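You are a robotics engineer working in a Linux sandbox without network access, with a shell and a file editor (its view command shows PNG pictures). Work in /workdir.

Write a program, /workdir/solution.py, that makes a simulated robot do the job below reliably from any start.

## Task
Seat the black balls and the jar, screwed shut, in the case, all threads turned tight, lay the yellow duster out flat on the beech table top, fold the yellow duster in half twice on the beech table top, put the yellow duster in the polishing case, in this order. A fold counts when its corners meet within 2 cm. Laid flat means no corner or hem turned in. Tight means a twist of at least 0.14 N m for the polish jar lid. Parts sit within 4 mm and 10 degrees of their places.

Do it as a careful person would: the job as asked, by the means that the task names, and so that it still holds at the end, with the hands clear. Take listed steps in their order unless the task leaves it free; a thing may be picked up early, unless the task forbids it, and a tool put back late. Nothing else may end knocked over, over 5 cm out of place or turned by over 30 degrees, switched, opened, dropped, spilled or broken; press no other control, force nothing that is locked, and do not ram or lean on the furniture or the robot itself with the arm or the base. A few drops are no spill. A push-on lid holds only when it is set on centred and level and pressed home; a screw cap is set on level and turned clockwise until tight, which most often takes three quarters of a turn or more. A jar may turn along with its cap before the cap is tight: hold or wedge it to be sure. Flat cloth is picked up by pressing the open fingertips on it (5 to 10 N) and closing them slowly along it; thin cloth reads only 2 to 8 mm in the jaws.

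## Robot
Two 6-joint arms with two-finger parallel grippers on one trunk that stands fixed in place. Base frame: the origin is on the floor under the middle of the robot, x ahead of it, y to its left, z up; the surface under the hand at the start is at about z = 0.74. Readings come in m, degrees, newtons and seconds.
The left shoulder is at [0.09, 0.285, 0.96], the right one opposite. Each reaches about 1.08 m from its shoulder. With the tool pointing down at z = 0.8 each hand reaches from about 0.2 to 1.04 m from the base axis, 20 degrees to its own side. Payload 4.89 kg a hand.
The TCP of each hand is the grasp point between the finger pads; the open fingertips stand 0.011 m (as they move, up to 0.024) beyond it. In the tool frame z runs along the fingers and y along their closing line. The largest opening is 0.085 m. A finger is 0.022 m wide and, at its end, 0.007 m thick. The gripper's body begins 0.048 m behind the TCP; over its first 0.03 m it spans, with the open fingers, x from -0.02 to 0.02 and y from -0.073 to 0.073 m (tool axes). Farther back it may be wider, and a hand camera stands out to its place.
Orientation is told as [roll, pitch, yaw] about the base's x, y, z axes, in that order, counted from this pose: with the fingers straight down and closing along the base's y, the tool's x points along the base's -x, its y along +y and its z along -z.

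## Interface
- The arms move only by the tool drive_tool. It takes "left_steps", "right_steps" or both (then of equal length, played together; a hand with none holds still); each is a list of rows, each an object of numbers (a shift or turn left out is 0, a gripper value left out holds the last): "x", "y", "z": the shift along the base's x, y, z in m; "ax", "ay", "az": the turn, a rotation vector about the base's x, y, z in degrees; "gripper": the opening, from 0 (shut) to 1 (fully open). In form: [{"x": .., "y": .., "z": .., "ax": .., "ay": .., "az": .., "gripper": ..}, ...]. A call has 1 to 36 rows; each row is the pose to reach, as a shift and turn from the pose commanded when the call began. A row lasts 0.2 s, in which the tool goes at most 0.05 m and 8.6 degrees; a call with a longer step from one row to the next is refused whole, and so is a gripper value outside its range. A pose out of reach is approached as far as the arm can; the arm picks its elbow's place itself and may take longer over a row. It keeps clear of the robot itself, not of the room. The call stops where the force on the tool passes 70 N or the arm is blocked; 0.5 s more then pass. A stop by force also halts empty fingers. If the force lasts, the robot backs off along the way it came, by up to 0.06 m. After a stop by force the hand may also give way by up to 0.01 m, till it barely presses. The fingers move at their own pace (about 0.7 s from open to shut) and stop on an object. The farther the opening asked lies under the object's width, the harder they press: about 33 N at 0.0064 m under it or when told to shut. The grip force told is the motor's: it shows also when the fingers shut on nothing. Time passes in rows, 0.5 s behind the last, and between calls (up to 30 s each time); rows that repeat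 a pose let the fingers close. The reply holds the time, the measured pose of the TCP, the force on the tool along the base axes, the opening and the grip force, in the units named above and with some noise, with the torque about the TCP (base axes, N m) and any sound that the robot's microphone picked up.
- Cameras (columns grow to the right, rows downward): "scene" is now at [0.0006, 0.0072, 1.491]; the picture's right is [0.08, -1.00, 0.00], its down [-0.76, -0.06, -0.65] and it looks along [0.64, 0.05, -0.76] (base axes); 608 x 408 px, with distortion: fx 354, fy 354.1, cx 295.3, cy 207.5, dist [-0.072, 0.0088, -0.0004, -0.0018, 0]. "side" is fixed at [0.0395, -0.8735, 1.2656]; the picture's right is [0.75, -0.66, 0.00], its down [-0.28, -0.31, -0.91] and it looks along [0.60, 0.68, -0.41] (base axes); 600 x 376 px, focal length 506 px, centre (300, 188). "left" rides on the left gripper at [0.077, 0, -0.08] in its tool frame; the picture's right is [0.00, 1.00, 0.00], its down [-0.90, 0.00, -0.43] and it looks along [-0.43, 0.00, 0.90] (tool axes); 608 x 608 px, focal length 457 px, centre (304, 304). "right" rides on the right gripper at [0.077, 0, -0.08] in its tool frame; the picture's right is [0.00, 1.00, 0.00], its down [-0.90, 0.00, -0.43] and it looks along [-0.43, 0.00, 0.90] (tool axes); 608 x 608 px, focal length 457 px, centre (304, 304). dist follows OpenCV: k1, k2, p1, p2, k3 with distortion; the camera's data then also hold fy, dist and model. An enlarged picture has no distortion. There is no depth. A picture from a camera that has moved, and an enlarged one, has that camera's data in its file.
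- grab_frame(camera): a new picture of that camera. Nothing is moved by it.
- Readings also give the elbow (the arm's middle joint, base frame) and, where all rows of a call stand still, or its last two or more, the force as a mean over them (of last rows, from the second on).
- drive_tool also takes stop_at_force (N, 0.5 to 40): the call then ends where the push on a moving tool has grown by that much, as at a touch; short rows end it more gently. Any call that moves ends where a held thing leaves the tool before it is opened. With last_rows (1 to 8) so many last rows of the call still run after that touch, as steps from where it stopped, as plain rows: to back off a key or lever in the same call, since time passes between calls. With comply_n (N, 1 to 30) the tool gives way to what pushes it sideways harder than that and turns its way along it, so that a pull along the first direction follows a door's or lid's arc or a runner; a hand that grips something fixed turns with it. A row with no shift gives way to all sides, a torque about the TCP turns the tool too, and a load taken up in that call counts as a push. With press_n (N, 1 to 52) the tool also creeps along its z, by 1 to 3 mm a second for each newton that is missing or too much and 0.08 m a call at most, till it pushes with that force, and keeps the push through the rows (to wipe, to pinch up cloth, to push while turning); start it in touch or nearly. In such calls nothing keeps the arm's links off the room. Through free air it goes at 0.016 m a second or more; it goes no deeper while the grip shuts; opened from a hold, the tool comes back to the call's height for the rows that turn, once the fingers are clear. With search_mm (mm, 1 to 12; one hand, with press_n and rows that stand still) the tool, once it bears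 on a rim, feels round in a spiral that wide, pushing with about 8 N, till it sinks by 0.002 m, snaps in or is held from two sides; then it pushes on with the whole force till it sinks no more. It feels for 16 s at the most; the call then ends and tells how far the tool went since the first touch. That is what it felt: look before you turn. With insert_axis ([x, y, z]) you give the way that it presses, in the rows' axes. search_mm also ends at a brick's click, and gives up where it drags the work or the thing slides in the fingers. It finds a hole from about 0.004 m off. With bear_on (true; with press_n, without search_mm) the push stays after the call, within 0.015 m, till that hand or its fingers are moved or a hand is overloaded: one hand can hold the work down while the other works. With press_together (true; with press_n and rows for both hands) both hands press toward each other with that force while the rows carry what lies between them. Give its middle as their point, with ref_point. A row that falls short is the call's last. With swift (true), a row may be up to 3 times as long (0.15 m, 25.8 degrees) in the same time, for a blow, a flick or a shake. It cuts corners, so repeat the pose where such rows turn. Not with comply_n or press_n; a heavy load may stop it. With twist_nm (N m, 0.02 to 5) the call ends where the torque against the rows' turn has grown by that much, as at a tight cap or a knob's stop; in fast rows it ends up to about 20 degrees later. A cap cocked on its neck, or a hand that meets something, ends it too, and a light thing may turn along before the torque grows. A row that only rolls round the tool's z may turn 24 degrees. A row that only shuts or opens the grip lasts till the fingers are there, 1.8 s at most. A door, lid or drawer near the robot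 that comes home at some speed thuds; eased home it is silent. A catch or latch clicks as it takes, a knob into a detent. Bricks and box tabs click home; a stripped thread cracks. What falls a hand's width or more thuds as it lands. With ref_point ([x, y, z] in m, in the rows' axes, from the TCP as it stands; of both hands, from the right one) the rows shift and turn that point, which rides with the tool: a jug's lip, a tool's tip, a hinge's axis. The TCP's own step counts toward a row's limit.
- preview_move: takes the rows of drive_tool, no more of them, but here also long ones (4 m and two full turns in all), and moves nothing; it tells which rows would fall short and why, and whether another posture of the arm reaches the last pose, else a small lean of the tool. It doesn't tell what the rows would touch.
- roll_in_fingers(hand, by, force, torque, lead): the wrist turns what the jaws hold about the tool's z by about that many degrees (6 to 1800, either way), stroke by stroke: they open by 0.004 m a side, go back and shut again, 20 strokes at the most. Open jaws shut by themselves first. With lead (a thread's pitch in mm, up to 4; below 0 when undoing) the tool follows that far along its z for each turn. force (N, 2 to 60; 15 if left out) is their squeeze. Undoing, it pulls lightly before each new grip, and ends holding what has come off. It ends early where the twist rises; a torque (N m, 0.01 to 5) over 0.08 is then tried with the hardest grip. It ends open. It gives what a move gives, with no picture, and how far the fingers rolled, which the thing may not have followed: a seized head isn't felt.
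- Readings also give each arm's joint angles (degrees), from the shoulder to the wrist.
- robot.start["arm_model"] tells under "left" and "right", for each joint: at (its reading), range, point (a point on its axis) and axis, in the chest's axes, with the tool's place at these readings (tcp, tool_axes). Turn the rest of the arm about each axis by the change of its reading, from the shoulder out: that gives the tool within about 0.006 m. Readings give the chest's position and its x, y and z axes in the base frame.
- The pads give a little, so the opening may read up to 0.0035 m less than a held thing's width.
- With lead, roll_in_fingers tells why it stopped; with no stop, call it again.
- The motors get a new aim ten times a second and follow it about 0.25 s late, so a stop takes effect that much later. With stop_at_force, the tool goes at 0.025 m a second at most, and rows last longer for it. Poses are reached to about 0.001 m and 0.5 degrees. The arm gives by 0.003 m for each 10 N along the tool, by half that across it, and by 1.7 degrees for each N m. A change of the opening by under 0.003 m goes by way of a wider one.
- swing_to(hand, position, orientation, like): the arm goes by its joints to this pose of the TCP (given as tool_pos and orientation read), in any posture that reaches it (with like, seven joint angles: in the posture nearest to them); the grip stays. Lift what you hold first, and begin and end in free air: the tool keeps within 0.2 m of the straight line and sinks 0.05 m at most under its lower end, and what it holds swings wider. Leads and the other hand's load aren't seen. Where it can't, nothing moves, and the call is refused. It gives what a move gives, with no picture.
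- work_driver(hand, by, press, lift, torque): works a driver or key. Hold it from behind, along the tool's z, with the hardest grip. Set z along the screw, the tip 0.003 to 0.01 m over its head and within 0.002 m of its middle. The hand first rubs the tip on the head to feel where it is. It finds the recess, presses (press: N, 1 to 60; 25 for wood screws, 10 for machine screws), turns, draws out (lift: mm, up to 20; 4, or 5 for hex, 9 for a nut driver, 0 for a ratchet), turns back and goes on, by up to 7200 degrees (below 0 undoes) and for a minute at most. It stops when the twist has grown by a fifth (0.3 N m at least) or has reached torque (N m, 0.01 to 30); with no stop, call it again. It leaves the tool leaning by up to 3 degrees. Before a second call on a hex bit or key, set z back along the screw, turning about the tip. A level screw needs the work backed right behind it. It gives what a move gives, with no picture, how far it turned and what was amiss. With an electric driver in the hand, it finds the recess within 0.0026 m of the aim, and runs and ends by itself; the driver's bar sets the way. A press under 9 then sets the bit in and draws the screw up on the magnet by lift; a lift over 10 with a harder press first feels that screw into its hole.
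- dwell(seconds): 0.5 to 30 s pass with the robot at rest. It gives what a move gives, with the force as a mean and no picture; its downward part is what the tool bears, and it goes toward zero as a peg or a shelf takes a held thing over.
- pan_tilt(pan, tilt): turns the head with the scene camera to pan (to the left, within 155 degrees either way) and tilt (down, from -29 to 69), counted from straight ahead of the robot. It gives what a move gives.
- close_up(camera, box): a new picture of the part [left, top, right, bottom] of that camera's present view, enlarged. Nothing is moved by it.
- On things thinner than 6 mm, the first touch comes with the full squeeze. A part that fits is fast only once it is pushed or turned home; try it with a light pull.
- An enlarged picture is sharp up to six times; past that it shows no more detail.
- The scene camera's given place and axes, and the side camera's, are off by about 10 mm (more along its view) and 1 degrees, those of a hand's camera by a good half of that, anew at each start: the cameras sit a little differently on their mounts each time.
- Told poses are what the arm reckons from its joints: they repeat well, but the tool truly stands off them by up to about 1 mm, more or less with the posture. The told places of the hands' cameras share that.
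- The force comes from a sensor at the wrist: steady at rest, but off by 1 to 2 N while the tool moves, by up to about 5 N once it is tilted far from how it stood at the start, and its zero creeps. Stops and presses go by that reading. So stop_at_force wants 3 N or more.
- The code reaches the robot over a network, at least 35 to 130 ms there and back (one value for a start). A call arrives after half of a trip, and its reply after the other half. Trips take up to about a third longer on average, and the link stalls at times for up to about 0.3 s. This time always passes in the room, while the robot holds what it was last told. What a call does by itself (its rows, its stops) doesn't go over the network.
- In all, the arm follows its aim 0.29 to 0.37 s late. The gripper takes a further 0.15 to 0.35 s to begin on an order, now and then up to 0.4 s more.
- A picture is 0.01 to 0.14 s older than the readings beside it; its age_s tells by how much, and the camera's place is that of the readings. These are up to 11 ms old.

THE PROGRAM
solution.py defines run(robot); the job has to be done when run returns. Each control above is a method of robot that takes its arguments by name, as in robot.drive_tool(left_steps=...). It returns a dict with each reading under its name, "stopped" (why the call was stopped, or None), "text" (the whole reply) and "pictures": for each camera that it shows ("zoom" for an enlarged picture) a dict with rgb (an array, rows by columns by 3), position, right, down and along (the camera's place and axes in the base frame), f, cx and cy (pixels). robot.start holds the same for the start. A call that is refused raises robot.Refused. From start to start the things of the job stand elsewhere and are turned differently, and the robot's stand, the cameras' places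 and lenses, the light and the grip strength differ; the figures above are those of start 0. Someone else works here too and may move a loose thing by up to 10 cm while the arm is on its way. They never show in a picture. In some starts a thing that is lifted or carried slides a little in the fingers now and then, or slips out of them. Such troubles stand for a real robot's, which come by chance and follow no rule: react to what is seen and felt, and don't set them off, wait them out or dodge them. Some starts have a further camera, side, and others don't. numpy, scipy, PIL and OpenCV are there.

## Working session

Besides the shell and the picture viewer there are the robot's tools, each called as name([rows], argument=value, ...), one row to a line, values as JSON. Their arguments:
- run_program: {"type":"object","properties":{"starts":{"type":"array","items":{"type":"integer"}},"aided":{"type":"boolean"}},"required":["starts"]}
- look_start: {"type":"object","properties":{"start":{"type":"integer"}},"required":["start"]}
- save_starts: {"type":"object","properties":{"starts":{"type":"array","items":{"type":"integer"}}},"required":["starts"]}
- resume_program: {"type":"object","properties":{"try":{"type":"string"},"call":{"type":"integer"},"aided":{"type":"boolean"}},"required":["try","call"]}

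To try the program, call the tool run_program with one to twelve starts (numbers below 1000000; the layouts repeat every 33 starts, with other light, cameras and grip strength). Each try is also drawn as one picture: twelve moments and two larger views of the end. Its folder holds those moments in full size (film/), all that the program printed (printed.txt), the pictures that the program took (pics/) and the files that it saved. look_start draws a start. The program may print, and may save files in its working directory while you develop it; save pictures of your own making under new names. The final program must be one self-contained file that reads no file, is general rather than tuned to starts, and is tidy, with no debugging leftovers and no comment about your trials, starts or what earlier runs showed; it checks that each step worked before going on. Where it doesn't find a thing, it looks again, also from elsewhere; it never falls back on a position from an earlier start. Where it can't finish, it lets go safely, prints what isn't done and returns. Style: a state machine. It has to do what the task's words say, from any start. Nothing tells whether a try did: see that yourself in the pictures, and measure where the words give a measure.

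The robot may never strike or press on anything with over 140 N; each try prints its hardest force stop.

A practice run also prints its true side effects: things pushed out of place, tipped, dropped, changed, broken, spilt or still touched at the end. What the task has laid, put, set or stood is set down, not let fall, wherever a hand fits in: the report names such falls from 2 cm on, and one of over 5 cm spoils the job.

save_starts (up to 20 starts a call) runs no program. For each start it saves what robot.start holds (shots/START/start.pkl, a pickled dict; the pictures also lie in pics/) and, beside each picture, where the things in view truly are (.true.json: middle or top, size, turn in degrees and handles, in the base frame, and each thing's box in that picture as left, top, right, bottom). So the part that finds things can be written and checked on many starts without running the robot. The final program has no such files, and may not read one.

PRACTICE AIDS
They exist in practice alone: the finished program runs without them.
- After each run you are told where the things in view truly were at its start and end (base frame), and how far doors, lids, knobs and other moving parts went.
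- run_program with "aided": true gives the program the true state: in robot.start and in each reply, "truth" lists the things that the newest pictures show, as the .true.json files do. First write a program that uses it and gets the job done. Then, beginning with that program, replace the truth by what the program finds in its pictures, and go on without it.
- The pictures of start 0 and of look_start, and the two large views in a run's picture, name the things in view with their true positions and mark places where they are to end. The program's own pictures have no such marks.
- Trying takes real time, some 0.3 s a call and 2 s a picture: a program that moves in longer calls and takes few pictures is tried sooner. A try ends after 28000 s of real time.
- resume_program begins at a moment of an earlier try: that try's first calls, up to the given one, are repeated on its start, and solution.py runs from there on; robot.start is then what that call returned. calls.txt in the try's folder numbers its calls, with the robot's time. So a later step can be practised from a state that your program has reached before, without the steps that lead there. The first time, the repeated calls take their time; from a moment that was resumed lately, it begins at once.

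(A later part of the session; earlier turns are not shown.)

```bash
cd /workdir && cat src/i_folder.py
```

```text
# ---------------------------------------------------------------- spreading, folding and stowing

PINCH_DEPTH, BUNCH_DEPTH, BUNCH_WIDTH, BUNCH_FORCE = 0.015, 0.055, 0.08, 9
OVERHANG, BRINK_GAP, OFF_MIDDLE = 0.028, 0.005, 0.046


class Folder:
    """Spreads, folds and stows the duster."""

    def __init__(self, bench):
        self.bench, self.rig, self.fingers = bench, bench.rig, Fingers(bench.rig)
        self.site = self.place = None
        self.hangs = self.strokes = self.spins = self.tugs = self.undone = 0
        self.spines, self.held, self.tried = [], [], []

    def laid(self, place, move, spines=()):
        """Notes where a move has left the duster, where it held it, and the bearings of the spines of its folds."""
        self.place, self.spines = place, list(spines)
        self.held = [place_of(TIP, route[-1])[:2] for route in move.routes.values()]
        self.tried, self.strokes, self.spins, self.tugs = [], 0, 0, 0

    def choose_site(self):
        """The place and direction for spreading the duster that both hands reach best."""
        bench, choices = self.bench, []
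        for along, turn in itertools.product(np.arange(-0.5, 0.5, 0.02), range(-60, 61, 30)):
            depth = 0.05 + DUSTER_SIDE / 2 * abs(heading(turn)).sum()
            site = Frame(bench.table.to_base([depth - bench.half[0], along]), bench.table.angle + turn)
            corners = site.to_base(rectangle(DUSTER_SIDE / 2))
            room = self.room_by_case(site.origin) - 0.002 * abs(turn)
            if abs(along) < bench.half[1] - 0.23 and room > 0.21:
                reach = max(distance(corner, self.rig.arms[hand].base[:2]) for corner, hand in zip(corners[::3], HANDS))
                choices.append((max(reach, 0.9) + 0.01 * reach - 0.3 * min(room, 0.27) + abs(turn) / 900, site))
        return min(choices, key=lambda choice: choice[0])[1]

    def trail(self, length):
        """Frames and heights that let this much hanging cloth down before the table and draw it onto the edge."""
        table, site = self.bench.table, self.site
        slant = (site.angle - table.angle) / 2
        depth, along = table.to_local(site.origin) + (self.bench.half[0], 0)
        edge = table.to_base([-self.bench.half[0], along - depth * np.tan(np.radians(slant))])
        before = Frame(edge - 0.04 * table.axes[0], table.angle)
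        return [(before, length + 0.05), (before, length - 0.08),
                (Frame(edge + 0.2 * length * table.axes[0], table.angle + 0.7 * slant), 0.05)]

    def ahead(self, along):
        return Frame(self.site.to_base([along, 0]), self.site.angle)

    def see(self):
        """The duster's shape, from a view of all of it."""
        bench = self.bench
        self.site = self.site or self.choose_site()
        wide = (find_duster(view, view.ground(view.centre), 0.5, 0.002) for view in bench.search_views())
        known = [] if self.place is None else [self.place]
        for place in itertools.chain(known, (shape.centre for shape in wide if shape)):
            for _ in range(3):
                shape = find_duster(bench.overview(place, 0.52, lean=-12), place)
                if shape is None or shape.is_whole() and distance(shape.centre, place) < 0.08:
                    break
                place = shape.centre
            if shape:
                self.place = shape.centre
                DBG.cloth("seen"); DBG.pics[-1]["tag"] = "duster"; DBG.seen = DBG.pics[-1]; DBG.note(folds=len(self.spines), cover=shape.cover); DBG.snap(self)  #DBG
                return shape
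        raise Setback("the duster is not in sight")

    def draw_out(self, tip, floor=0.0):
        """Hangs the duster from one tip and trails it over the site; tells whether that could be done."""
        middle = self.site.origin + 0.02 * self.away()
        way = unit(self.bench.table.axes[0] + 0.7 * self.away())
        point, turn = tip.point + PINCH_DEPTH * tip.inward, wrap(bearing(-way) - bearing(tip.inward))
        stops = [stop(point, 0.06), stop((point + self.place) / 2, 0.25)]
        stops += [stop(middle + along * way, height, turn) for along, height in (
            (-0.14, 0.41), (-0.14, 0.38), (0.14, 0.035), (0.15, 0.004), (0.24, 0.004))]
        move = self.fingers.plan([Hold(point, bearing(tip.inward), PINCH_WIDTH, stops)], slack=45)
        if move:
            DBG.note(op="single", picks=[tip.point], cost=move.cost)  #DBG
            self.tried.append(tip.point)
            self.fingers.pinch(move, PINCH_WIDTH, floor)
            self.fingers.carry(move, last=-4, pace=0.035)
            self.hangs = 0
            self.laid(middle + 0.05 * way, move)
            self.fingers.unpinch(move, PINCH_WIDTH)
        return bool(move)

    def hem(self, tips):
        """The frame midway between two tips that faces away from the rest of the duster."""
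        a, b = (tip.point for tip in tips)
        out = heading(bearing(a - b) + 90)
        return Frame((a + b) / 2, bearing(out * np.sign(out @ (a - self.place))))

    def hang_plan(self, tips):
        """A move that lifts the duster by two tips and draws it over the table's edge onto the site, same side up."""
        hem, holds = self.hem(tips), []
        if abs(wrap(self.bench.table.angle - hem.angle)) > 110:
            return None
        way = [(Frame(hem.to_base([-0.02, 0]), hem.angle), 0.04),
               (Frame((hem.origin + self.place) / 2, hem.angle), 0.28),
               *self.trail(DUSTER_SIDE), (self.ahead(0.06), 0.02), (self.ahead(0.05), 0.004), (self.ahead(0.15), 0.004)]
        for tip in tips:
            point = tip.point + PINCH_DEPTH * tip.inward
            closing = hem.angle + 180 + 20 * np.sign(hem.to_local(point)[1])
            holds.append(Hold(point, closing, PINCH_WIDTH, carried(point, hem, way)))
        return self.fingers.plan(holds, slack=45)

    def lay_out(self, shape, tips):
        """Lays the duster out by two tips, or first turns it for that; tells whether either could be done."""
        move, facing = self.hang_plan(tips), self.hem(tips).angle
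        if self.spins < 2 and (move is None or move.cost > 2.6 + self.spins and abs(wrap(facing - self.site.angle)) > 30):
            self.spins += 1
            self.slide(Frame(self.place, facing), self.ahead(-0.02), lag=40 * shape.cover)
            return True
        if move is None:
            return False
        DBG.note(op="pair", picks=[tip.point for tip in tips], cost=move.cost, ends=[r[-1] for r in move.routes.values()])  #DBG
        self.tried += [tip.point for tip in tips]
        self.fingers.pinch(move, PINCH_WIDTH)
        self.hangs += 1
        self.fingers.carry(move, last=7, pace=0.035)
        slack = DUSTER_SIDE - 0.005 - distance(tips[0].point, tips[1].point)
        if slack > 0.01:
            move = self.fingers.stretch(move, slack)
        self.fingers.carry(move, first=7, last=-4, pace=0.03)
        self.laid(self.ahead(-0.02).origin, move)
        self.fingers.unpinch(move, PINCH_WIDTH)
        return True

    def smooth(self, corner, inward, reach, lean=1.8):
        """Pins the cloth with one finger this far inside a corner, and strokes it lightly outward with the other."""
        move = self.fingers.plan([Hold(corner, bearing(inward), reach, [stop(corner, 0.03)])], slack=30)
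        if move:
            (hand, route), = move.routes.items()
            poses = [shifted(pose, np.r_[np.zeros(4), -lean * inward]) for pose in route[1::-1]]
            self.fingers.begin(move._replace(routes={hand: poses}), (0.003, reach), STROKE_FORCE + 1)
            self.fingers.withdraw([hand])

    def tidy(self, shape):
        """Strokes out the corners of a nearly flat duster that fall short, else squares it; tells whether it did."""
        dents = [(corner, dent) for corner, dent in zip(shape.corners(), shape.dents()) if 0.007 < dent < 0.05]
        if self.strokes or not dents:
            return max(shape.dents()) < 0.013 and self.square(shape)
        self.strokes += 1
        for corner, dent in dents:
            DBG.note(op="smooth", picks=[d[0] for d in dents])  #DBG
            inward = unit(shape.centre - corner)
            self.smooth(corner + max(0.0, 2 * dent - 0.065) * inward, inward, min(0.08, 0.06 + dent))
        return True

    def square(self, shape):
        """Draws out the flat duster's hem or diagonal that lacks most of its length; tells whether it did."""
        points, holds = shape.points(), []
        lack, *ends = max(((DUSTER_SIDE - 0.003) * (1 if (j - i) % 2 else np.sqrt(2)) - distance(*points[[i, j]]), i, j)
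                          for i, j in itertools.combinations(range(4), 2))
        if not 0.008 < lack < 0.04 or self.tugs >= 4:
            return False
        for corner, other in itertools.permutations(points[ends]):
            point, out = corner + 0.025 * unit(shape.centre - corner), unit(corner - other)
            holds.append(Hold(point, bearing(out), 0.0, [stop(point, 0), stop(point + (lack / 2 + 0.001) * out, 0)]))
        move = self.fingers.plan(holds, slack=75)
        if move:
            DBG.note(op="tug", picks=list(points[ends]), lack=lack, cost=move.cost)  #DBG
            self.tugs += 1
            self.fingers.slide(move, 0.004)
        return bool(move)

    def sweep(self, shape):
        """Sweeps a corner that lies turned back on top of the folded duster outward; tells whether it did."""
        corners = shape.corners()
        flap = [point for point in shape.inner_edges() if depth_in(corners, point) > QUARTERED.step]
        if len(flap) < 200 or self.strokes >= 2:
            return False
        inward = unit(shape.centre - corners[cdist(corners, flap).mean(axis=1).argmin()])
        DBG.note(op="sweep")  #DBG
        self.strokes += 1
        self.smooth(shape.centre - (0.067 - 0.012 * self.strokes) * inward, inward, SLIDE_WIDTH, lean=8)
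        return True

    def free(self, shape):
        """Plucks the duster that has caught on one hand's fingers off them with the other, and lays it down."""
        rig, spot = self.rig, self.bench.on_table(self.ahead(-0.15).origin, 0.15)
        caught, helper = sorted(HANDS, key=lambda hand: distance(rig.pose(hand)[:3], shape.plan.view.position))

        def station(hand, gap, height):
            arm, sense = rig.arms[hand], 1 if hand == "left" else -1
            side = arm.azimuth(spot) + sense * (135 if hand == helper else 90)
            place, lean = spot + gap * heading(side), -(65 if hand == helper else 35) * heading(side)
            return arm.leaning(TIP, above(place, height), side, lean)

        self.place, self.spines = spot, []
        rig.travel({caught: station(caught, 0, 0.25), helper: station(helper, 0.08, 0.17)}, 0.3, FULL_OPEN)
        rig.grip([caught], 0.01)
        rig.move(helper, station(helper, -0.025, 0.17), pace=0.02)
        rig.grip([helper], 0.04, 0, 0)
        DBG.log("gap", rig.gap({hand: rig.pose(hand) for hand in HANDS}))  #DBG
        rig.move(caught, station(caught, 0.03, 0.33), stop_at_force=25)
        rig.move(helper, station(helper, 0, 0.05))
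        rig.grip([helper], FULL_OPEN, FULL_OPEN)

    def retried(self, tip, deeper=0.0):
        """A tip, taken further in and valued less for each time that the fingers missed it."""
        misses = sum(distance(tip.point, point) < 0.03 for point in self.tried)
        point = self.bench.on_table(tip.point + (deeper + 0.005 * misses) * tip.inward, 0.0)
        return Tip(point, tip.inward, tip.merit - 0.4 * misses)

    def hem_merit(self, shape, tips):
        """The log of the odds that two tips are the ends of one hem, less if it has to be turned or was just held."""
        a, b = (tip.point for tip in tips)
        across = Frame(a, bearing(b - a)).to_local(shape.outline)[:, 1]
        bulge, misfit = min(across.max(), -across.min()), abs(shape.way_round(a, b) - 0.29)
        merit = 0.8 * sum(tip.merit for tip in tips) - 0.87 * np.log(10 * misfit + 0.1) - 24 * bulge
        again = sum(distance(point, held) < 0.06 for point in (a, b) for held in self.held) >= 2
        turn = abs(wrap(self.hem(tips).angle - self.site.angle))
        return merit - 200 * max(distance(a, b) - 0.297, 0) - 2 * again - (0.2 + self.spins) * turn / 120

    def spread(self, shape):
        """Opens the duster further: by two tips, or by one where that has long been in vain."""
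        if len(self.spines) == 2 and self.room_by_case(shape.centre) > 0.1 and self.sweep(shape):
            return
        if self.spines:
            self.spines, self.hangs = [], math.inf
            self.undone += 1
        if min(map(self.room_by_case, shape.outline[::10])) < 0.005:
            tips = [self.retried(tip, 0.015) for tip in shape.tips()]
            if any(self.draw_out(tip, CASE_HEIGHT) for tip in sorted(tips, key=lambda tip: -tip.merit)):
                return
        if shape.cover > 0.88 and self.tidy(shape):
            return
        tips = [self.retried(tip) for tip in shape.tips() if self.room_by_case(tip.point) > 0.025]
        pairs = [(a, b) for a, b in itertools.combinations(tips, 2) if 0.15 < distance(a.point, b.point) < 0.315]
        pairs.sort(key=lambda pair: -self.hem_merit(shape, pair))
        patience = np.interp(shape.cover, (0.3, 0.6, 0.9), (3, 6, 12))
        if self.hangs < patience and any(self.lay_out(shape, pair) for pair in pairs[:5]):
            return
        tips.sort(key=lambda tip: -tip.merit - 15 * distance(tip.point, shape.centre))
        if not any(map(self.draw_out, tips)):
            raise Setback("no tip of the duster is in reach")

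    def away(self):
        """The way from the case toward the site, square to the case's side."""
        case = self.bench.case
        return max((sign * axis for axis in case.axes for sign in (1, -1)),
                   key=lambda way: way @ (self.site.origin - case.origin))

    def turn_over_plan(self, brink, length, spine):
        """A move that takes the end that overhangs at a brink, near its corners, and lays it on the other, this far in.

        It swerves toward the spine on the way, so that the spine's drooping end lands trailing, not tucked under.
        """
        start = brink.to_base([BRINK_GAP, 0]) - OFF_MIDDLE * heading(spine)
        out, run = brink.axes[0], 2 * (length + BRINK_GAP) - DUSTER_SIDE - 0.006
        approach = [above(start + gap * out, height) for gap, height in ((0.04, -0.037), (0, -0.035), (0, 0.002))]
        for first in (70, 63, 56, 49):
            arc = ((0, 0, 0, first), (0.04, 0, 0.12, 0.75 * first), (0.2, 0, 0.28, 22), (0.5, 0.04, 0.36, 0),
                   (0.8, 0.08, 0.23, -15), (0.98, 0.04, 0.1, -42), (1, 0.01, 0, -52))
            move = self.fingers.edge_plan(approach, [
                stop(start + run * (aside * heading(spine) - along * out), 0.009 + run * rise, lean=-lean * out)
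                for along, aside, rise, lean in arc])
            if move:
                return move._replace(cost=-first)
        return None

    def choose_brink(self):
        """A place on the table's edge, facing outward, from which a hand can make the second fold."""
        bench, choices = self.bench, []
        for turn, along in itertools.product((90, 180, 270), np.arange(-0.5, 0.5, 0.02)):
            depth, width = bench.half[::-1] if turn % 180 else bench.half
            side = Frame(bench.table.origin, bench.table.angle + turn)
            brink = Frame(side.to_base([depth, along]), side.angle)
            if abs(along) < width - 0.1 and self.room_by_case(brink.to_base([-0.2, 0])) > 0.22:
                spine = self.spines[0] + wrap(brink.angle + 90 - self.spines[0], 180)
                move = self.turn_over_plan(brink, DUSTER_SIDE - OVERHANG, spine)
                if move:
                    detour = distance(brink.origin, self.site.origin) + abs(brink.axes[0] @ self.site.axes[0])
                    choices.append((move.cost + 30 * detour, brink))
        if not choices:
            raise Setback("no edge of the table is in reach")
        return min(choices, key=lambda choice: choice[0])[1]

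    def halving_plan(self, ends):
        """A move that lifts the duster by the ends of a midline and draws it, doubled, onto the site."""
        line, angle = unit(ends[1] - ends[0]), self.bench.table.angle
        first = Frame(ends.mean(axis=0), angle + wrap(bearing(line) + 90 - angle, 180))
        way = [(first, 0.06), (first, 0.18), *self.trail(DUSTER_SIDE / 2), (self.ahead(0.01), 0.025),
               (self.ahead(0.035), 0.004)]
        holds = []
        for point in (ends[0] + 0.017 * line, ends[1] - 0.017 * line):
            stops = np.array(carried(point, first, way))
            stops[-3:, 4:] = -35 * self.site.axes[0]
            holds.append(Hold(point, first.angle, 0.0, stops))
        move = self.fingers.plan(holds)
        return move and move._replace(cost=move.cost + abs(first.angle - angle) / 60)

    def fold_once(self, shape):
        """Lifts the duster along its midline, so that it hangs double, and lays it down."""
        middles = midpoints(shape.points())
        move = cheapest(self.halving_plan(ends) for ends in (middles[::2], middles[1::2]))
        if move is None:
            self.slide(box_around(shape.outline, self.site.angle)[0], self.site)
            return
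        self.bench.overview(self.place, 0.5, -80); DBG.pics[-1]["tag"] = "side"  #DBG
        DBG.note(op="fold1", picks=[place_of(TIP, r[0])[:2] for r in move.routes.values()], cost=move.cost)  #DBG
        self.fingers.pinch(move, 0.034)
        self.fingers.carry(move, last=7)
        self.fingers.carry(move, first=7)
        self.laid(self.ahead(-0.035).origin, move, [self.site.angle])
        self.fingers.brush_off(dict(zip(HANDS, [(0.012, 0.032), (0.012, -0.032)] @ self.site.axes)), 0.006)

    def fold_twice(self, shape):
        """Slides one end of the halved duster over the table's edge, takes it there and lays it on the other."""
        brink, middles = self.choose_brink(), midpoints(shape.corners())
        inner, outer = sorted(max(middles[::2], middles[1::2], key=lambda ends: distance(*ends)), key=brink.axes[0].dot)
        way, length = unit(outer - inner), -brink.to_local(inner)[0] - 0.003 * bool(self.tried)
        move = self.turn_over_plan(Frame(inner + length * way, bearing(way)), length, self.spines[0])
        if move is None or abs(wrap(bearing(way) - brink.angle)) > 6 or abs(length + OVERHANG - DUSTER_SIDE) > 0.007:
            self.slide(Frame(inner + (DUSTER_SIDE - 0.1) * way, bearing(way)),
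                       Frame(brink.to_base([OVERHANG - 0.1, 0]), brink.angle))
            return
        DBG.note(op="fold2", picks=[inner, outer])  #DBG
        self.tried.append(outer)
        self.fingers.clamp(move)
        self.fingers.check_hold(move.routes, TWO_LAYERS if len(self.tried) < 3 else 0.0)
        self.fingers.carry(move, first=3, pace=0.02)
        self.laid(inner + DUSTER_SIDE / 4 * way, move, [*self.spines, bearing(way)])
        DBG.pic(next(iter(move.routes)), "laid")  #DBG
        self.fingers.brush_off(dict.fromkeys(move.routes, -0.03 * way), 0.015)

    def room_by_case(self, point):
        return -depth_in(self.bench.case.to_base(rectangle(CASE_HALF)), point)

    def slide(self, start, goal, lag=0.0):
        """Slides the duster, whose rim may lag in a turn, from one frame to another or as far as a hand reaches well."""
        plans = []
        for share in (1.0, 0.7, 0.5, 0.3):
            shift, turn = share * (goal.origin - start.origin), share * wrap(goal.angle - start.angle)
            move = self.fingers.slide_plan(start.origin, start.origin + shift, turn, np.clip(turn / 2, -lag, lag))
            plans.append((move.cost - share if move else np.inf, move, shift, turn))
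        _, move, shift, turn = min(plans, key=lambda plan: plan[0])
        DBG.note(op="slide", cost=move and move.cost)  #DBG
        self.fingers.slide(move, SLIDE_WIDTH)
        end = Frame(start.origin + shift, start.angle + turn)
        self.place, *self.held = end.to_base(start.to_local([self.place, *self.held]))
        self.spines = [spine + turn for spine in self.spines]

    def is_neat(self, shape):
        """Whether the duster lies as it should after its folds so far; each fold undone leaves creases to allow for."""
        limits = (FLAT, HALVED, STOWED if self.room_by_case(shape.centre) < 0 else QUARTERED)[len(self.spines)]
        return shape.fault(self.spines, limits) < min(0.0007 * self.undone, 0.003) * bool(self.spines)

    def is_stowed(self, shape):
        return (abs(self.bench.case.to_local(shape.outline) - TRAY_AT) < TRAY_HALF + 0.002).all()

    def stow(self, shape):
        """Slides the folded duster up to the case, bunches its closed corner and draws it over the rim into the tray."""
        across = bearing(-self.away())
        side = np.sign(heading(across - 90) @ self.bench.table.axes[0])
        tray = Frame(self.bench.case.to_base(TRAY_AT), across - 45 * side)
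        ready = Frame(tray.to_base([-0.25, -0.044 * side]), tray.angle + 10 * side)
        apex = max(shape.corners(), key=sum(map(heading, self.spines)).dot)
        packet = Frame(shape.centre, bearing(apex - shape.centre))
        point, turn = apex - BUNCH_DEPTH * packet.axes[0], wrap(tray.angle - packet.angle)
        end = distance(point, packet.origin)
        way = (-0.064, 0.021 * side, 0.06), (end - 0.03, 0.005 * side, 0.035), (end, 0, 0.015), (end, 0, 0.015)
        stops = [stop(point + 0.01 * packet.axes[0], 0.06)] + [stop(tray.to_base(at), rise, turn) for *at, rise in way]
        move = self.fingers.plan([Hold(point, packet.angle + 90, 0.0, stops)])
        in_place = move and abs(wrap(ready.angle - packet.angle)) < 12 and distance(packet.origin, ready.origin) < 0.02
        if distance(packet.origin, tray.origin) < 0.045:
            self.slide(packet, tray)
        elif not in_place and self.room_by_case(packet.origin) > 0.05:
            self.slide(packet, ready)
        else:
            DBG.note(op="stow", picks=[point])  #DBG
            self.fingers.pinch(move, BUNCH_WIDTH, CASE_HEIGHT / 2, BUNCH_FORCE)
            self.fingers.carry(move, last=5, pace=0.015)
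            DBG.pic(next(iter(move.routes)), "laid")  #DBG
            self.fingers.carry(move, first=5, last=-4, pace=0.015)
            DBG.pic(next(iter(move.routes)), "laid")  #DBG
            self.laid(tray.origin, move, [spine + turn for spine in self.spines])
            self.fingers.unpinch(move, BUNCH_WIDTH)
```

```bash
cd /workdir && cat src/e_duster.py src/dbg.py build.py exp/full.py res.py; cat runs/066_start208/calls.txt | tail -16 | cut -c1-300
```

```text
# ---------------------------------------------------------------- the duster in pictures

Tip = namedtuple("Tip", "point inward merit")
# Limits of neatness: the least and the most for the short and the long sides, the deepest dent at the cloth's own
# corners, and how deep an upper layer's edge may lie inside the outline, within some reach of those corners.
Limits = namedtuple("Limits", "least most dent step reach")
FLAT = Limits((0.284, 0.284), (0.304, 0.304), 0.009, math.inf, 0.0)
HALVED = Limits((0.138, 0.255), (0.153, 0.304), 0.016, 0.015, 0.06)
QUARTERED = Limits((0.128, 0.137), (0.156, 0.158), 0.0085, 0.015, 0.16)
STOWED = Limits((0.09, 0.12), (0.17, 0.175), 0.018, 0.025, 0.06)


def duster_mask(plan):
    tint = plan.yellow - plan.red
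    possible = plan.seen & (plan.red > -0.25) & (plan.light > -2.0)
    surely = tint[possible & (tint > 0.28)]
    return possible & (tint > (np.clip(0.35 * np.median(surely), 0.14, 0.25) if len(surely) else 0.25))


def line_filter(angle):
    """A filter that tells by how much a thin line at this angle is darker than its sides."""
    along, across = Frame((0, 0), angle).to_local(np.mgrid[-10:11, -10:11].T).T
    weight = np.exp(-along ** 2 / 50 - across ** 2 / 3)
    kernel = weight * (across ** 2 - np.average(across ** 2, weights=weight))
    return np.float32(kernel / kernel[kernel > 0].sum())


def line_through(points):
    """The middle of a run of points, its direction from first to last, and their scatter about that line."""
    middle = points.mean(axis=0)
    _, spread, axes = np.linalg.svd(points - middle, full_matrices=False)
    return middle, axes[0] * np.sign(axes[0] @ (points[-1] - points[0])), spread[1] / np.sqrt(len(points))


def crossing(first, second):
    along = np.linalg.lstsq(np.c_[first[1], -second[1]], second[0] - first[0], rcond=None)[0][0]
    return first[0] + along * first[1]


class Shape:
    """The outline of the duster as it lies."""

    def __init__(self, outline, plan):
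        self.plan = plan
        self.outline = resampled(ndimage.gaussian_filter1d(outline, 1.0, axis=0, mode="wrap"), 0.001)
        self.centre = centroid(outline)
        self.cover = area(outline) / DUSTER_SIDE ** 2

    def is_whole(self):
        """Whether the outline keeps clear of the picture's edges and of the robot's own parts."""
        plan = self.plan
        hidden = (~plan.seen | (plan.light < -0.7) & (plan.yellow < -0.12)).astype(np.uint8)
        hidden = cv2.dilate(cv2.morphologyEx(hidden, cv2.MORPH_OPEN, plan.disc(0.012)), plan.disc(0.008))
        return plan.at(hidden, self.outline).sum() < 8

    def meets_fingers(self):
        """Whether the outline reaches an open fingertip of the hand whose camera shows it."""
        view = self.plan.view
        tips = np.array([(0, side * FULL_OPEN / 2, tip_length(FULL_OPEN)) for side in (1, -1)])
        pixels = view.project(view.position + (tips - CAMERA_PLACE) @ CAMERA_AXES @ view.axes.T)
        return any(depth_in(self.outline, point) > -0.04 for point in view.ground(pixels))

    def way_round(self, a, b):
        """The length of the shorter way along the outline from one point to another."""
        steps = np.ptp(cdist([a, b], self.outline).argmin(axis=1))
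        return min(steps, len(self.outline) - steps) / 1000

    def skew(self, index, first, last):
        """How far the outline is off square at one of its points, judged over this range of steps either way."""
        back, ahead = (line_through(self.outline[(index + sense * np.arange(first, last)) % len(self.outline)])[1]
                       for sense in (-1, 1))
        return min(abs(abs(wrap(bearing(back) - bearing(ahead))) - 87), 60)

    def tips(self):
        """The outline's points, each with the log of its chance to be a corner of the cloth: square and even."""
        inner = ndimage.binary_erosion(self.plan.inside(self.outline), iterations=4)
        cloth, shade = self.plan.points[inner], (self.plan.light + self.plan.red / 2)[inner]
        back, ahead = (np.roll(self.outline, shift, axis=0) - self.outline for shift in (12, -12))
        bend = np.linalg.norm(back + ahead, axis=1)
        tips = []
        for index in np.flatnonzero((bend > 0.006) & (bend == ndimage.maximum_filter1d(bend, 17, mode="wrap"))):
            point, inward = self.outline[index], unit(back[index] + ahead[index])
            near = shade[cdist([point], cloth)[0] < 0.035]
            if len(near) and depth_in(self.outline, point + 0.004 * inward) > 0:
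                doubt = 0.022 * self.skew(index, 4, 32) + 0.039 * self.skew(index, 3, 16)
                doubt += 0.9 * np.log((near.std() + 0.001) / 0.11)
                tips.append(Tip(point, inward, -np.logaddexp(0, doubt)))
        return tips

    def corners(self):
        """The corners of the four-sided figure that the outline's sides follow, anticlockwise."""
        frame, half = box_around(self.outline, 0.0)
        local = frame.to_local(self.outline) / half
        sides = []
        for angle in (0, 90, 180, 270):
            out, along = local @ heading(angle), abs(local @ heading(angle + 90))
            sides.append(line_through(self.outline[(out > along) & (along < 0.8)]))
        return np.array([crossing(sides[i], sides[(i + 1) % 4]) for i in range(4)])

    def points(self):
        """The points of the outline that reach farthest toward those corners."""
        return self.outline[((self.corners() - self.centre) @ self.outline.T).argmax(axis=1)]

    def dents(self):
        """How far the outline falls short of those corners."""
        return np.array([-depth_in(self.outline, corner) for corner in self.corners()])

    def inner_edges(self):
        """The points inside the outline at which the edge of an upper layer throws its line of shadow."""
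        plan = self.plan
        light = np.log(plan.rgb[..., :2].sum(axis=-1, dtype=np.float32) + 16)
        lines = np.max([cv2.filter2D(light, -1, line_filter(angle)) for angle in range(0, 180, 15)], axis=0)
        return plan.points[(lines > 0.055) & ndimage.binary_erosion(plan.inside(self.outline), iterations=4)]

    def fault(self, spines, limits):
        """By how much this misses some limits, as the duster halved with a spine toward each of these bearings."""
        if not 0.8 < self.cover * 2 ** len(spines) < 1.2:
            return math.inf
        corners, edges = self.corners(), self.inner_edges()
        sides = np.sort(np.linalg.norm(corners - np.roll(corners, 1, axis=0), axis=1))
        own = np.argsort(corners @ sum(map(heading, spines), np.zeros(2)))[:4 >> len(spines)]
        near = edges[cdist(edges, corners[own]).min(axis=1) < limits.reach]
        dent, step = self.dents()[own].max(), max((depth_in(corners, point) for point in near), default=0.0)
        DBG.note(sides=sides, dent=dent, step=step)  #DBG
        return max(*(limits.least - sides[::2]), *(sides[1::2] - limits.most), dent - limits.dent, step - limits.step)


def find_duster(view, centre, half=0.34, scale=0.001):
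    """The duster's shape in a view, or None."""
    plan = Plan(view, centre, half, scale, height=0.002)
    blobs = plan.blobs(duster_mask(plan), speck=0.003, crack=0.003)
    return Shape(blobs[0], plan) if blobs and area(blobs[0]) > 0.003 else None

class _Dbg:
    def __init__(s):
        import time
        s.time=time; s.t0=time.time(); s.n=0; s.pics=[]; s.f=None; s.rig=None; s.tag=''; s.snaps={}; s.on=False
    def log(s,*a):
        if not s.on: return
        if s.f is None: s.f=open('log.txt','w')
        def f(x):
            if isinstance(x,np.ndarray): return str(np.round(x.astype(float),4).tolist())
            if isinstance(x,(float,np.floating)): return '%.4f'%x
            return str(x)
        s.f.write('#%d t%s '%(s.n,s.rig.readings['time'] if s.rig else 0)+' '.join(f(x) for x in a)+'\n'); s.f.flush()
    def call(s,rig,name,args,reply):
        s.rig=rig; s.n+=1; s.on=True
        if name in('grab_frame','close_up'):
            for c,p in reply['pictures'].items():
                q=dict(p); q['rgb']=cv2.imencode('.png',p['rgb'])[1]
                cam=args['camera']
                s.pics.append(dict(n=s.n,tag=s.tag,cam=cam,pic=q,pose=rig.pose(cam) if cam in HANDS else None,mount=rig.mounts[cam].copy() if cam in HANDS else None,truth=reply.get('truth'),t=rig.readings['time']))
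            s.log('  .',name,args,'pic',len(s.pics)-1)
        else:
            hs=[h for h in HANDS if h+'_steps' in args or args.get('hand')==h]
            s.log('  .',name,{k:(len(v) if 'steps' in k else v) for k,v in args.items()},*[x for h in hs for x in (h[0],np.round(rig.pose(h),4)[:3],np.round(rig.pose(h)[3:],1),'w',rig.width(h),'g',rig.readings[h+'_grip_force'],'F',rig.force(h),'Tz',rig.readings[h+'_ft_torque'][2])],'|'.join(l for l in reply['text'].split('\n') if not l.startswith(('time','left_','right_','chest','head','left joints','right joints')))[:330])
    def hook(s,*a): pass
    def truth(s,name,key='centre'):
        return [t for t in (s.rig.readings.get('truth') or []) if t['name']==name and key in t]
    def cloth(s,tag):
        for t in s.truth('yellow duster'): s.log('TRUE',tag,t['own_corners'],'open',t['lies_open'],'top',t['top_z'],{k:v for k,v in t.items() if k not in('own_corners','lies_open','top_z','name','centre','corners','box')})
    def snap(s,f):
        b=f.bench; fr=lambda x:x and (x.origin.tolist(),x.angle)
        s.snaps[s.n]=dict(spines=[float(x) for x in f.spines],table=fr(b.table),half=b.half.tolist(),case=fr(b.case),site=fr(f.site),place=None if f.place is None else f.place.tolist(),mounts={h:m.tolist() for h,m in b.rig.mounts.items()},model=b.rig.readings['arm_model'])
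    def save(s):
        import pickle
        s.log('real seconds',s.time.time()-s.t0,'cpu',s.time.process_time())
        pickle.dump(s.pics,open('pics.pkl','wb')); pickle.dump(s.snaps,open('snaps.pkl','wb'))
DBG=_Dbg()
_K={0: [0.62, 0.368, 0.743, 0.08], 1: [0.674, 0.459, 0.743, 0.08], 2: [0.786, 0.46, 0.793, 0.13], 3: [0.77, 0.311, 0.843, 0.03], 4: [0.774, 0.408, 0.793, 0.08], 5: [0.658, 0.503, 0.793, 0.13], 6: [0.647, 0.259, 0.693, -0.02], 7: [0.69, 0.392, 0.743, 0.03], 8: [0.831, 0.384, 0.843, 0.03], 9: [0.693, 0.479, 0.743, 0.08], 10: [0.912, -0.26, 0.688, -0.504], 11: [0.645, 0.368, 0.743, 0.03], 12: [0.776, 0.351, 0.793, 0.03], 13: [0.79, 0.256, 0.893, -0.12], 14: [0.801, 0.355, 0.843, 0.08], 15: [0.78, 0.345, 0.793, -0.02], 16: [0.67, 0.233, 0.743, -0.07], 17: [0.577, 0.387, 0.643, 0.03], 18: [0.696, 0.377, 0.843, 0.03], 19: [0.682, 0.378, 0.743, 0.03], 20: [0.851, 0.407, 0.893, 0.13], 21: [0.577, 0.402, 0.693, 0.08], 22: [0.745, 0.397, 0.793, 0.08], 23: [0.611, 0.491, 0.743, 0.18], 24: [0.85, 0.206, 0.893, -0.12], 25: [0.857, 0.317, 0.893, -0.02], 26: [0.657, 0.451, 0.793, 0.13], 27: [0.666, 0.38, 0.743, 0.13], 28: [0.823, 0.329, 0.843, 0.03], 29: [0.717, 0.453, 0.743, 0.13], 30: [0.717, 0.471, 0.743, 0.13], 31: [0.896, 0.485, 0.943, 0.13], 32: [0.694, 0.302, 0.743, -0.07]}
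def WHICH(robot):
    T=robot.start['truth']; q=[t['centre'][:2] for t in T if t['name']=='yellow duster'][0]+[(t.get('centre') or t['top'])[:2] for t in T if t['name']=='beech table top'][0]
    return min(_K,key=lambda k:distance(_K[k],q))
def RESTORE(robot,sn):
    robot.start.setdefault('arm_model',sn['model'])
    r=robot.dwell(seconds=0.5)
    for k,v in r.items(): robot.start.setdefault(k,v)
    rig=Rig(robot); DBG.rig=rig; DBG.on=True; b=Bench(rig); f=Folder(b)
    b.table=Frame(*sn['table']); b.half=np.array(sn['half']); b.case=Frame(*sn['case']); rig.facing=b.table.angle
    f.site=sn['site'] and Frame(*sn['site']); f.place=sn['place'] and np.array(sn['place'])
    rig.mounts={h:np.array(m) for h,m in sn['mounts'].items()}; b.calibrated=set(HANDS)
    f.spines=sn.get('spines',[])
    return rig,b,f
DBG.seen={}; DBG.flips={}
def _note(**k): DBG.seen.update(k); DBG.log('NOTE',*[x for a,b in k.items() for x in (a,np.array(b) if isinstance(b,list) else b)])
DBG.note=_note
def _widths(hands): DBG.log("NOTE widths",*[DBG.rig.width(h) for h in hands]); DBG.seen.setdefault('widths',[]).append([DBG.rig.width(h) for h in hands])
def _pic(hand,tag): DBG.rig.view(hand); DBG.pics[-1]['tag']=tag; DBG.cloth(tag)
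DBG.widths=_widths; DBG.pic=_pic
def _zoom(point,cam='scene',half=0.2,lab=''):
    rig=DBG.rig
    if cam not in DBG.flips: DBG.flips[cam]=View(rig.call('grab_frame',camera=cam)['pictures'][cam]); DBG.pics[-1]['tag']='x'
    v=DBG.flips[cam]; q=above(point,0.02); u=v.project(q); r=half*v.picture['f']/distance(q,v.picture['position']); H,W=v.rgb.shape[:2]
    rig.call('close_up',camera=cam,box=[int(max(0,u[0]-r)),int(max(0,u[1]-.7*r)),int(min(W-1,u[0]+r)),int(min(H-1,u[1]+.7*r))]); DBG.pics[-1].update(tag='zoom',lab=lab); DBG.cloth('zoom '+lab)
DBG.zoom=_zoom
import sys,glob
def build(mode='dbg',extra=None,out='solution.py'):
    t=''.join(open(f).read() for f in sorted(glob.glob('/workdir/src/[a-z]_*.py')))
    if mode=='final': t=''.join(l for l in t.splitlines(True) if '#DBG' not in l)
    else: t+=open('/workdir/src/dbg.py').read()
    if extra: t+='\n'+open(extra).read()
    import symtable,builtins
    top=symtable.symtable(t,'s','exec'); known={x.get_name() for x in top.get_symbols() if x.is_assigned() or x.is_imported() or x.is_namespace()}|set(dir(builtins))
    def walk(tb):
        for x in tb.get_symbols():
            if x.is_global() and x.is_referenced() and x.get_name() not in known: print('UNDEFINED',x.get_name(),'in',tb.get_name())
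        for c in tb.get_children(): walk(c)
    walk(top)
    open('/workdir/'+out,'w').write(t)
if __name__=='__main__':
    build(*sys.argv[1:]); build('dbg',None,'lib.py')
def run(robot):
    job=Job(robot); DBG.rig=job.rig; DBG.on=True
    def hook(j,s):
        if j.rig.readings['time']>1150 and s is State.SPREAD: raise SystemExit
    DBG.hook=hook
    try: job.run()
    except SystemExit: print('CUT')
    finally: DBG.save()
import sys,pickle,build
d,n,exp=sys.argv[1:4]
S=pickle.load(open(f'/workdir/runs/{d}/snaps.pkl','rb')); print(list(S))
open('/workdir/tmp/_r.py','w').write('SNAP='+repr(S[int(n)])+'\n'+open(exp).read())
build.build('dbg','/workdir/tmp/_r.py'); build.build('dbg',None,'lib.py')
293 618.2 s drive_tool
294 619.3 s dwell
295 622.0 s drive_tool
296 623.1 s dwell
297 623.1 s grab_frame
298 625.2 s drive_tool
299 626.3 s dwell
300 626.3 s grab_frame
301 628.0 s drive_tool
302 629.1 s dwell
303 629.1 s grab_frame
304 634.1 s drive_tool
305 638.5 s drive_tool
306 640.4 s drive_tool
307 647.5 s drive_tool
308 650.0 s drive_tool
```

View /workdir/runs/066_start208/film.png

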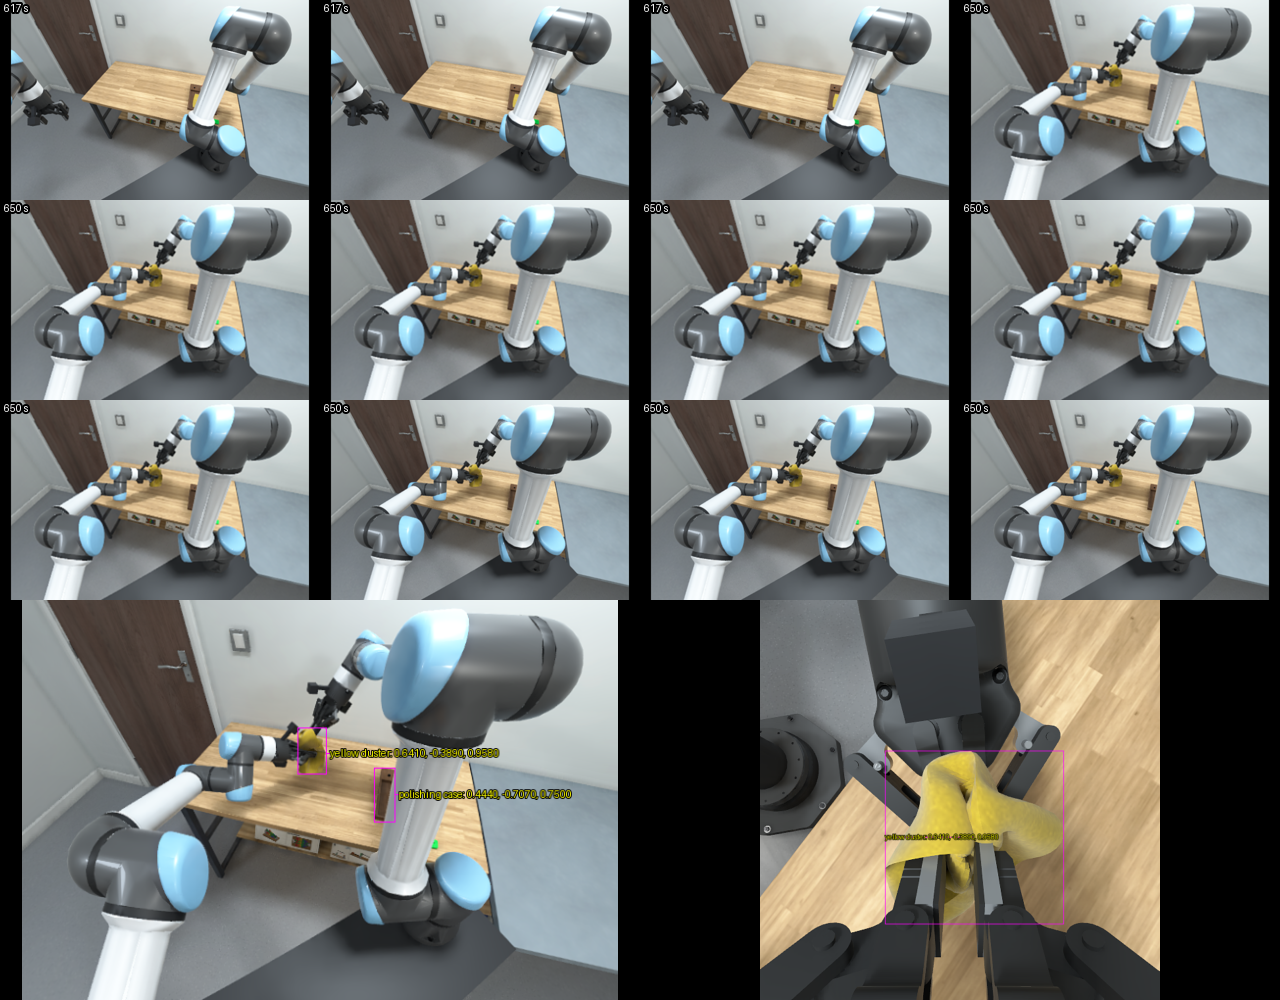

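```bash
cd /workdir && tail -12 runs/066_start208/log.txt | cut -c1-420; grep -n "^#28[5-9]\|^#29[0-5]" runs/058_start208/log.txt | cut -c1-420
```

```text
#7 t628.0   . drive_tool {'left_steps': 4, 'right_steps': 4} l [0.4752, 0.1801, 1.0406] [-13.7, -0.3, -0.1] w 0.0851 g 0.1000 F [-0.2, 0.1, 0.0] Tz -0.0200 r [0.492, -0.9111, 1.1648] [-60.5, -5.9, 10.4] w 0.0851 g 0.0000 F [-0.6, 0.9, 0.2] Tz -0.0700 
#8 t629.1   . dwell {'seconds': 0.5} 
#9 t629.1   . grab_frame {'camera': 'right'} pic 2
#9 t629.1 TRUE seen [[0.554, -0.848, 1.001], [0.532, -0.844, 1.006], [0.482, -0.873, 1.019], [0.463, -0.888, 1.042]] open 0.1300 top 1.1740 {}
#9 t629.1 NOTE folds 2 cover 1.5126
#10 t634.1   . drive_tool {'left_steps': 21, 'right_steps': 21} l [0.6439, -0.288, 0.92] [88.3, -1.9, -64.6] w 0.0851 g 0.1000 F [0.4, 1.2, -0.8] Tz -0.0200 r [0.6392, -0.4024, 1.01] [-100.3, 6.4, 34.4] w 0.0851 g 0.1000 F [-2.2, 1.3, 0.1] Tz -0.1700 
#11 t638.5   . drive_tool {'right_steps': 1} r [0.639, -0.4027, 1.0102] [-100.5, 6.4, 34.1] w 0.0115 g 7.3000 F [-1.8, 1.1, -0.1] Tz -0.1200 
#12 t640.4   . drive_tool {'left_steps': 6} l [0.6422, -0.3922, 0.9201] [88.3, -1.9, -64.9] w 0.0851 g 0.1000 F [0.0, 1.1, -0.4] Tz -0.0100 
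#13 t647.5   . drive_tool {'left_steps': 3} l [0.6422, -0.392, 0.92] [88.3, -1.8, -65.1] w 0.0032 g 19.5000 F [0.6, 1.2, -0.5] Tz -0.0500 
#13 t647.5 gap 0.0002
#14 t650.0   . drive_tool {'right_steps': 2, 'stop_at_force': 25} r [0.6364, -0.4109, 1.0347] [-100.0, 5.2, 34.1] w 0.0113 g 7.2000 F [-3.4, 2.2, -4.9] Tz -0.1200 stopped in row 2 (right hand): the force on the tool changed by as much as was asked; the commanded pose now lies on the row's line, as far along as the tool got
#14 t650.0 real seconds 156.0821 cpu 1.2181
393:#285 t603.1   . drive_tool {'right_steps': 10} r [0.4224, -0.5561, 0.824] [-94.5, 0.0, 0.1] w 0.0037 g 42.5000 F [0.4, 0.2, -0.1] Tz -0.0300 
394:#285 t603.1 NOTE widths 0.0037
395:#286 t603.1   . grab_frame {'camera': 'right'} pic 51
396:#286 t603.1 TRUE laid [[0.458, -0.438, 0.741], [0.46, -0.442, 0.742], [0.452, -0.438, 0.741], [0.449, -0.448, 0.749]] open 0.1300 top 0.8290 {}
397:#287 t607.5   . drive_tool {'right_steps': 18} r [0.4196, -0.7337, 0.7793] [-88.8, 0.2, -0.5] w 0.0037 g 42.7000 F [0.0, 0.3, 0.5] Tz -0.0400 
398:#287 t607.5 NOTE widths 0.0037
399:#288 t607.5   . grab_frame {'camera': 'right'} pic 52
400:#288 t607.5 TRUE laid [[0.41, -0.585, 0.747], [0.412, -0.591, 0.748], [0.401, -0.59, 0.747], [0.408, -0.6, 0.75]] open 0.1900 top 0.7840 {}
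401:#289 t609.1   . drive_tool {'right_steps': 12, 'stop_at_force': 4.0} r [0.42, -0.7342, 0.7737] [-88.8, 0.2, -0.5] w 0.0037 g 43.6000 F [0.0, 0.2, 1.2] Tz -0.0400 stopped in row 5 (right hand): the force on the tool changed by as much as was asked; the commanded pose now lies on the row's line, as far along as the tool got
402:#290 t610.8   . drive_tool {'right_steps': 5, 'press_n': 5} r [0.4199, -0.7342, 0.7728] [-88.8, 0.2, -0.6] w 0.0037 g 43.1000 F [0.1, 0.2, 4.7] Tz -0.0500 
403:#291 t614.7   . drive_tool {'right_steps': 12, 'press_n': 5} r [0.4198, -0.7336, 0.7601] [-88.8, 0.1, 0.0] w 0.0844 g 0.1000 F [0.1, 0.3, -0.1] Tz -0.0200 
404:#292 t616.8   . drive_tool {'right_steps': 3, 'press_n': 5} r [0.4194, -0.7341, 0.7602] [-88.8, -0.6, -0.3] w 0.0833 g 6.4000 F [-2.0, -0.2, 12.5] Tz -0.0100 
405:#293 t618.2   . drive_tool {'right_steps': 4} r [0.4198, -0.7333, 0.835] [-88.9, 0.3, -0.3] w 0.0812 g 0.0000 F [-0.3, 0.0, -0.5] Tz -0.0400 
406:#293 t618.2 STATE INSPECT
407:#294 t621.0   . drive_tool {'left_steps': 10, 'right_steps': 10} l [0.4744, 0.1779, 1.0403] [-14.2, -0.1, 0.3] w 0.0851 g 0.1000 F [-0.4, -0.2, 0.3] Tz 0.0000 r [0.4326, -0.7027, 1.1643] [-53.9, -7.1, 9.8] w 0.0851 g 0.0000 F [-0.6, 0.6, -0.4] Tz -0.0900 
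408:#295 t622.0   . dwell {'seconds': 0.5} 
```

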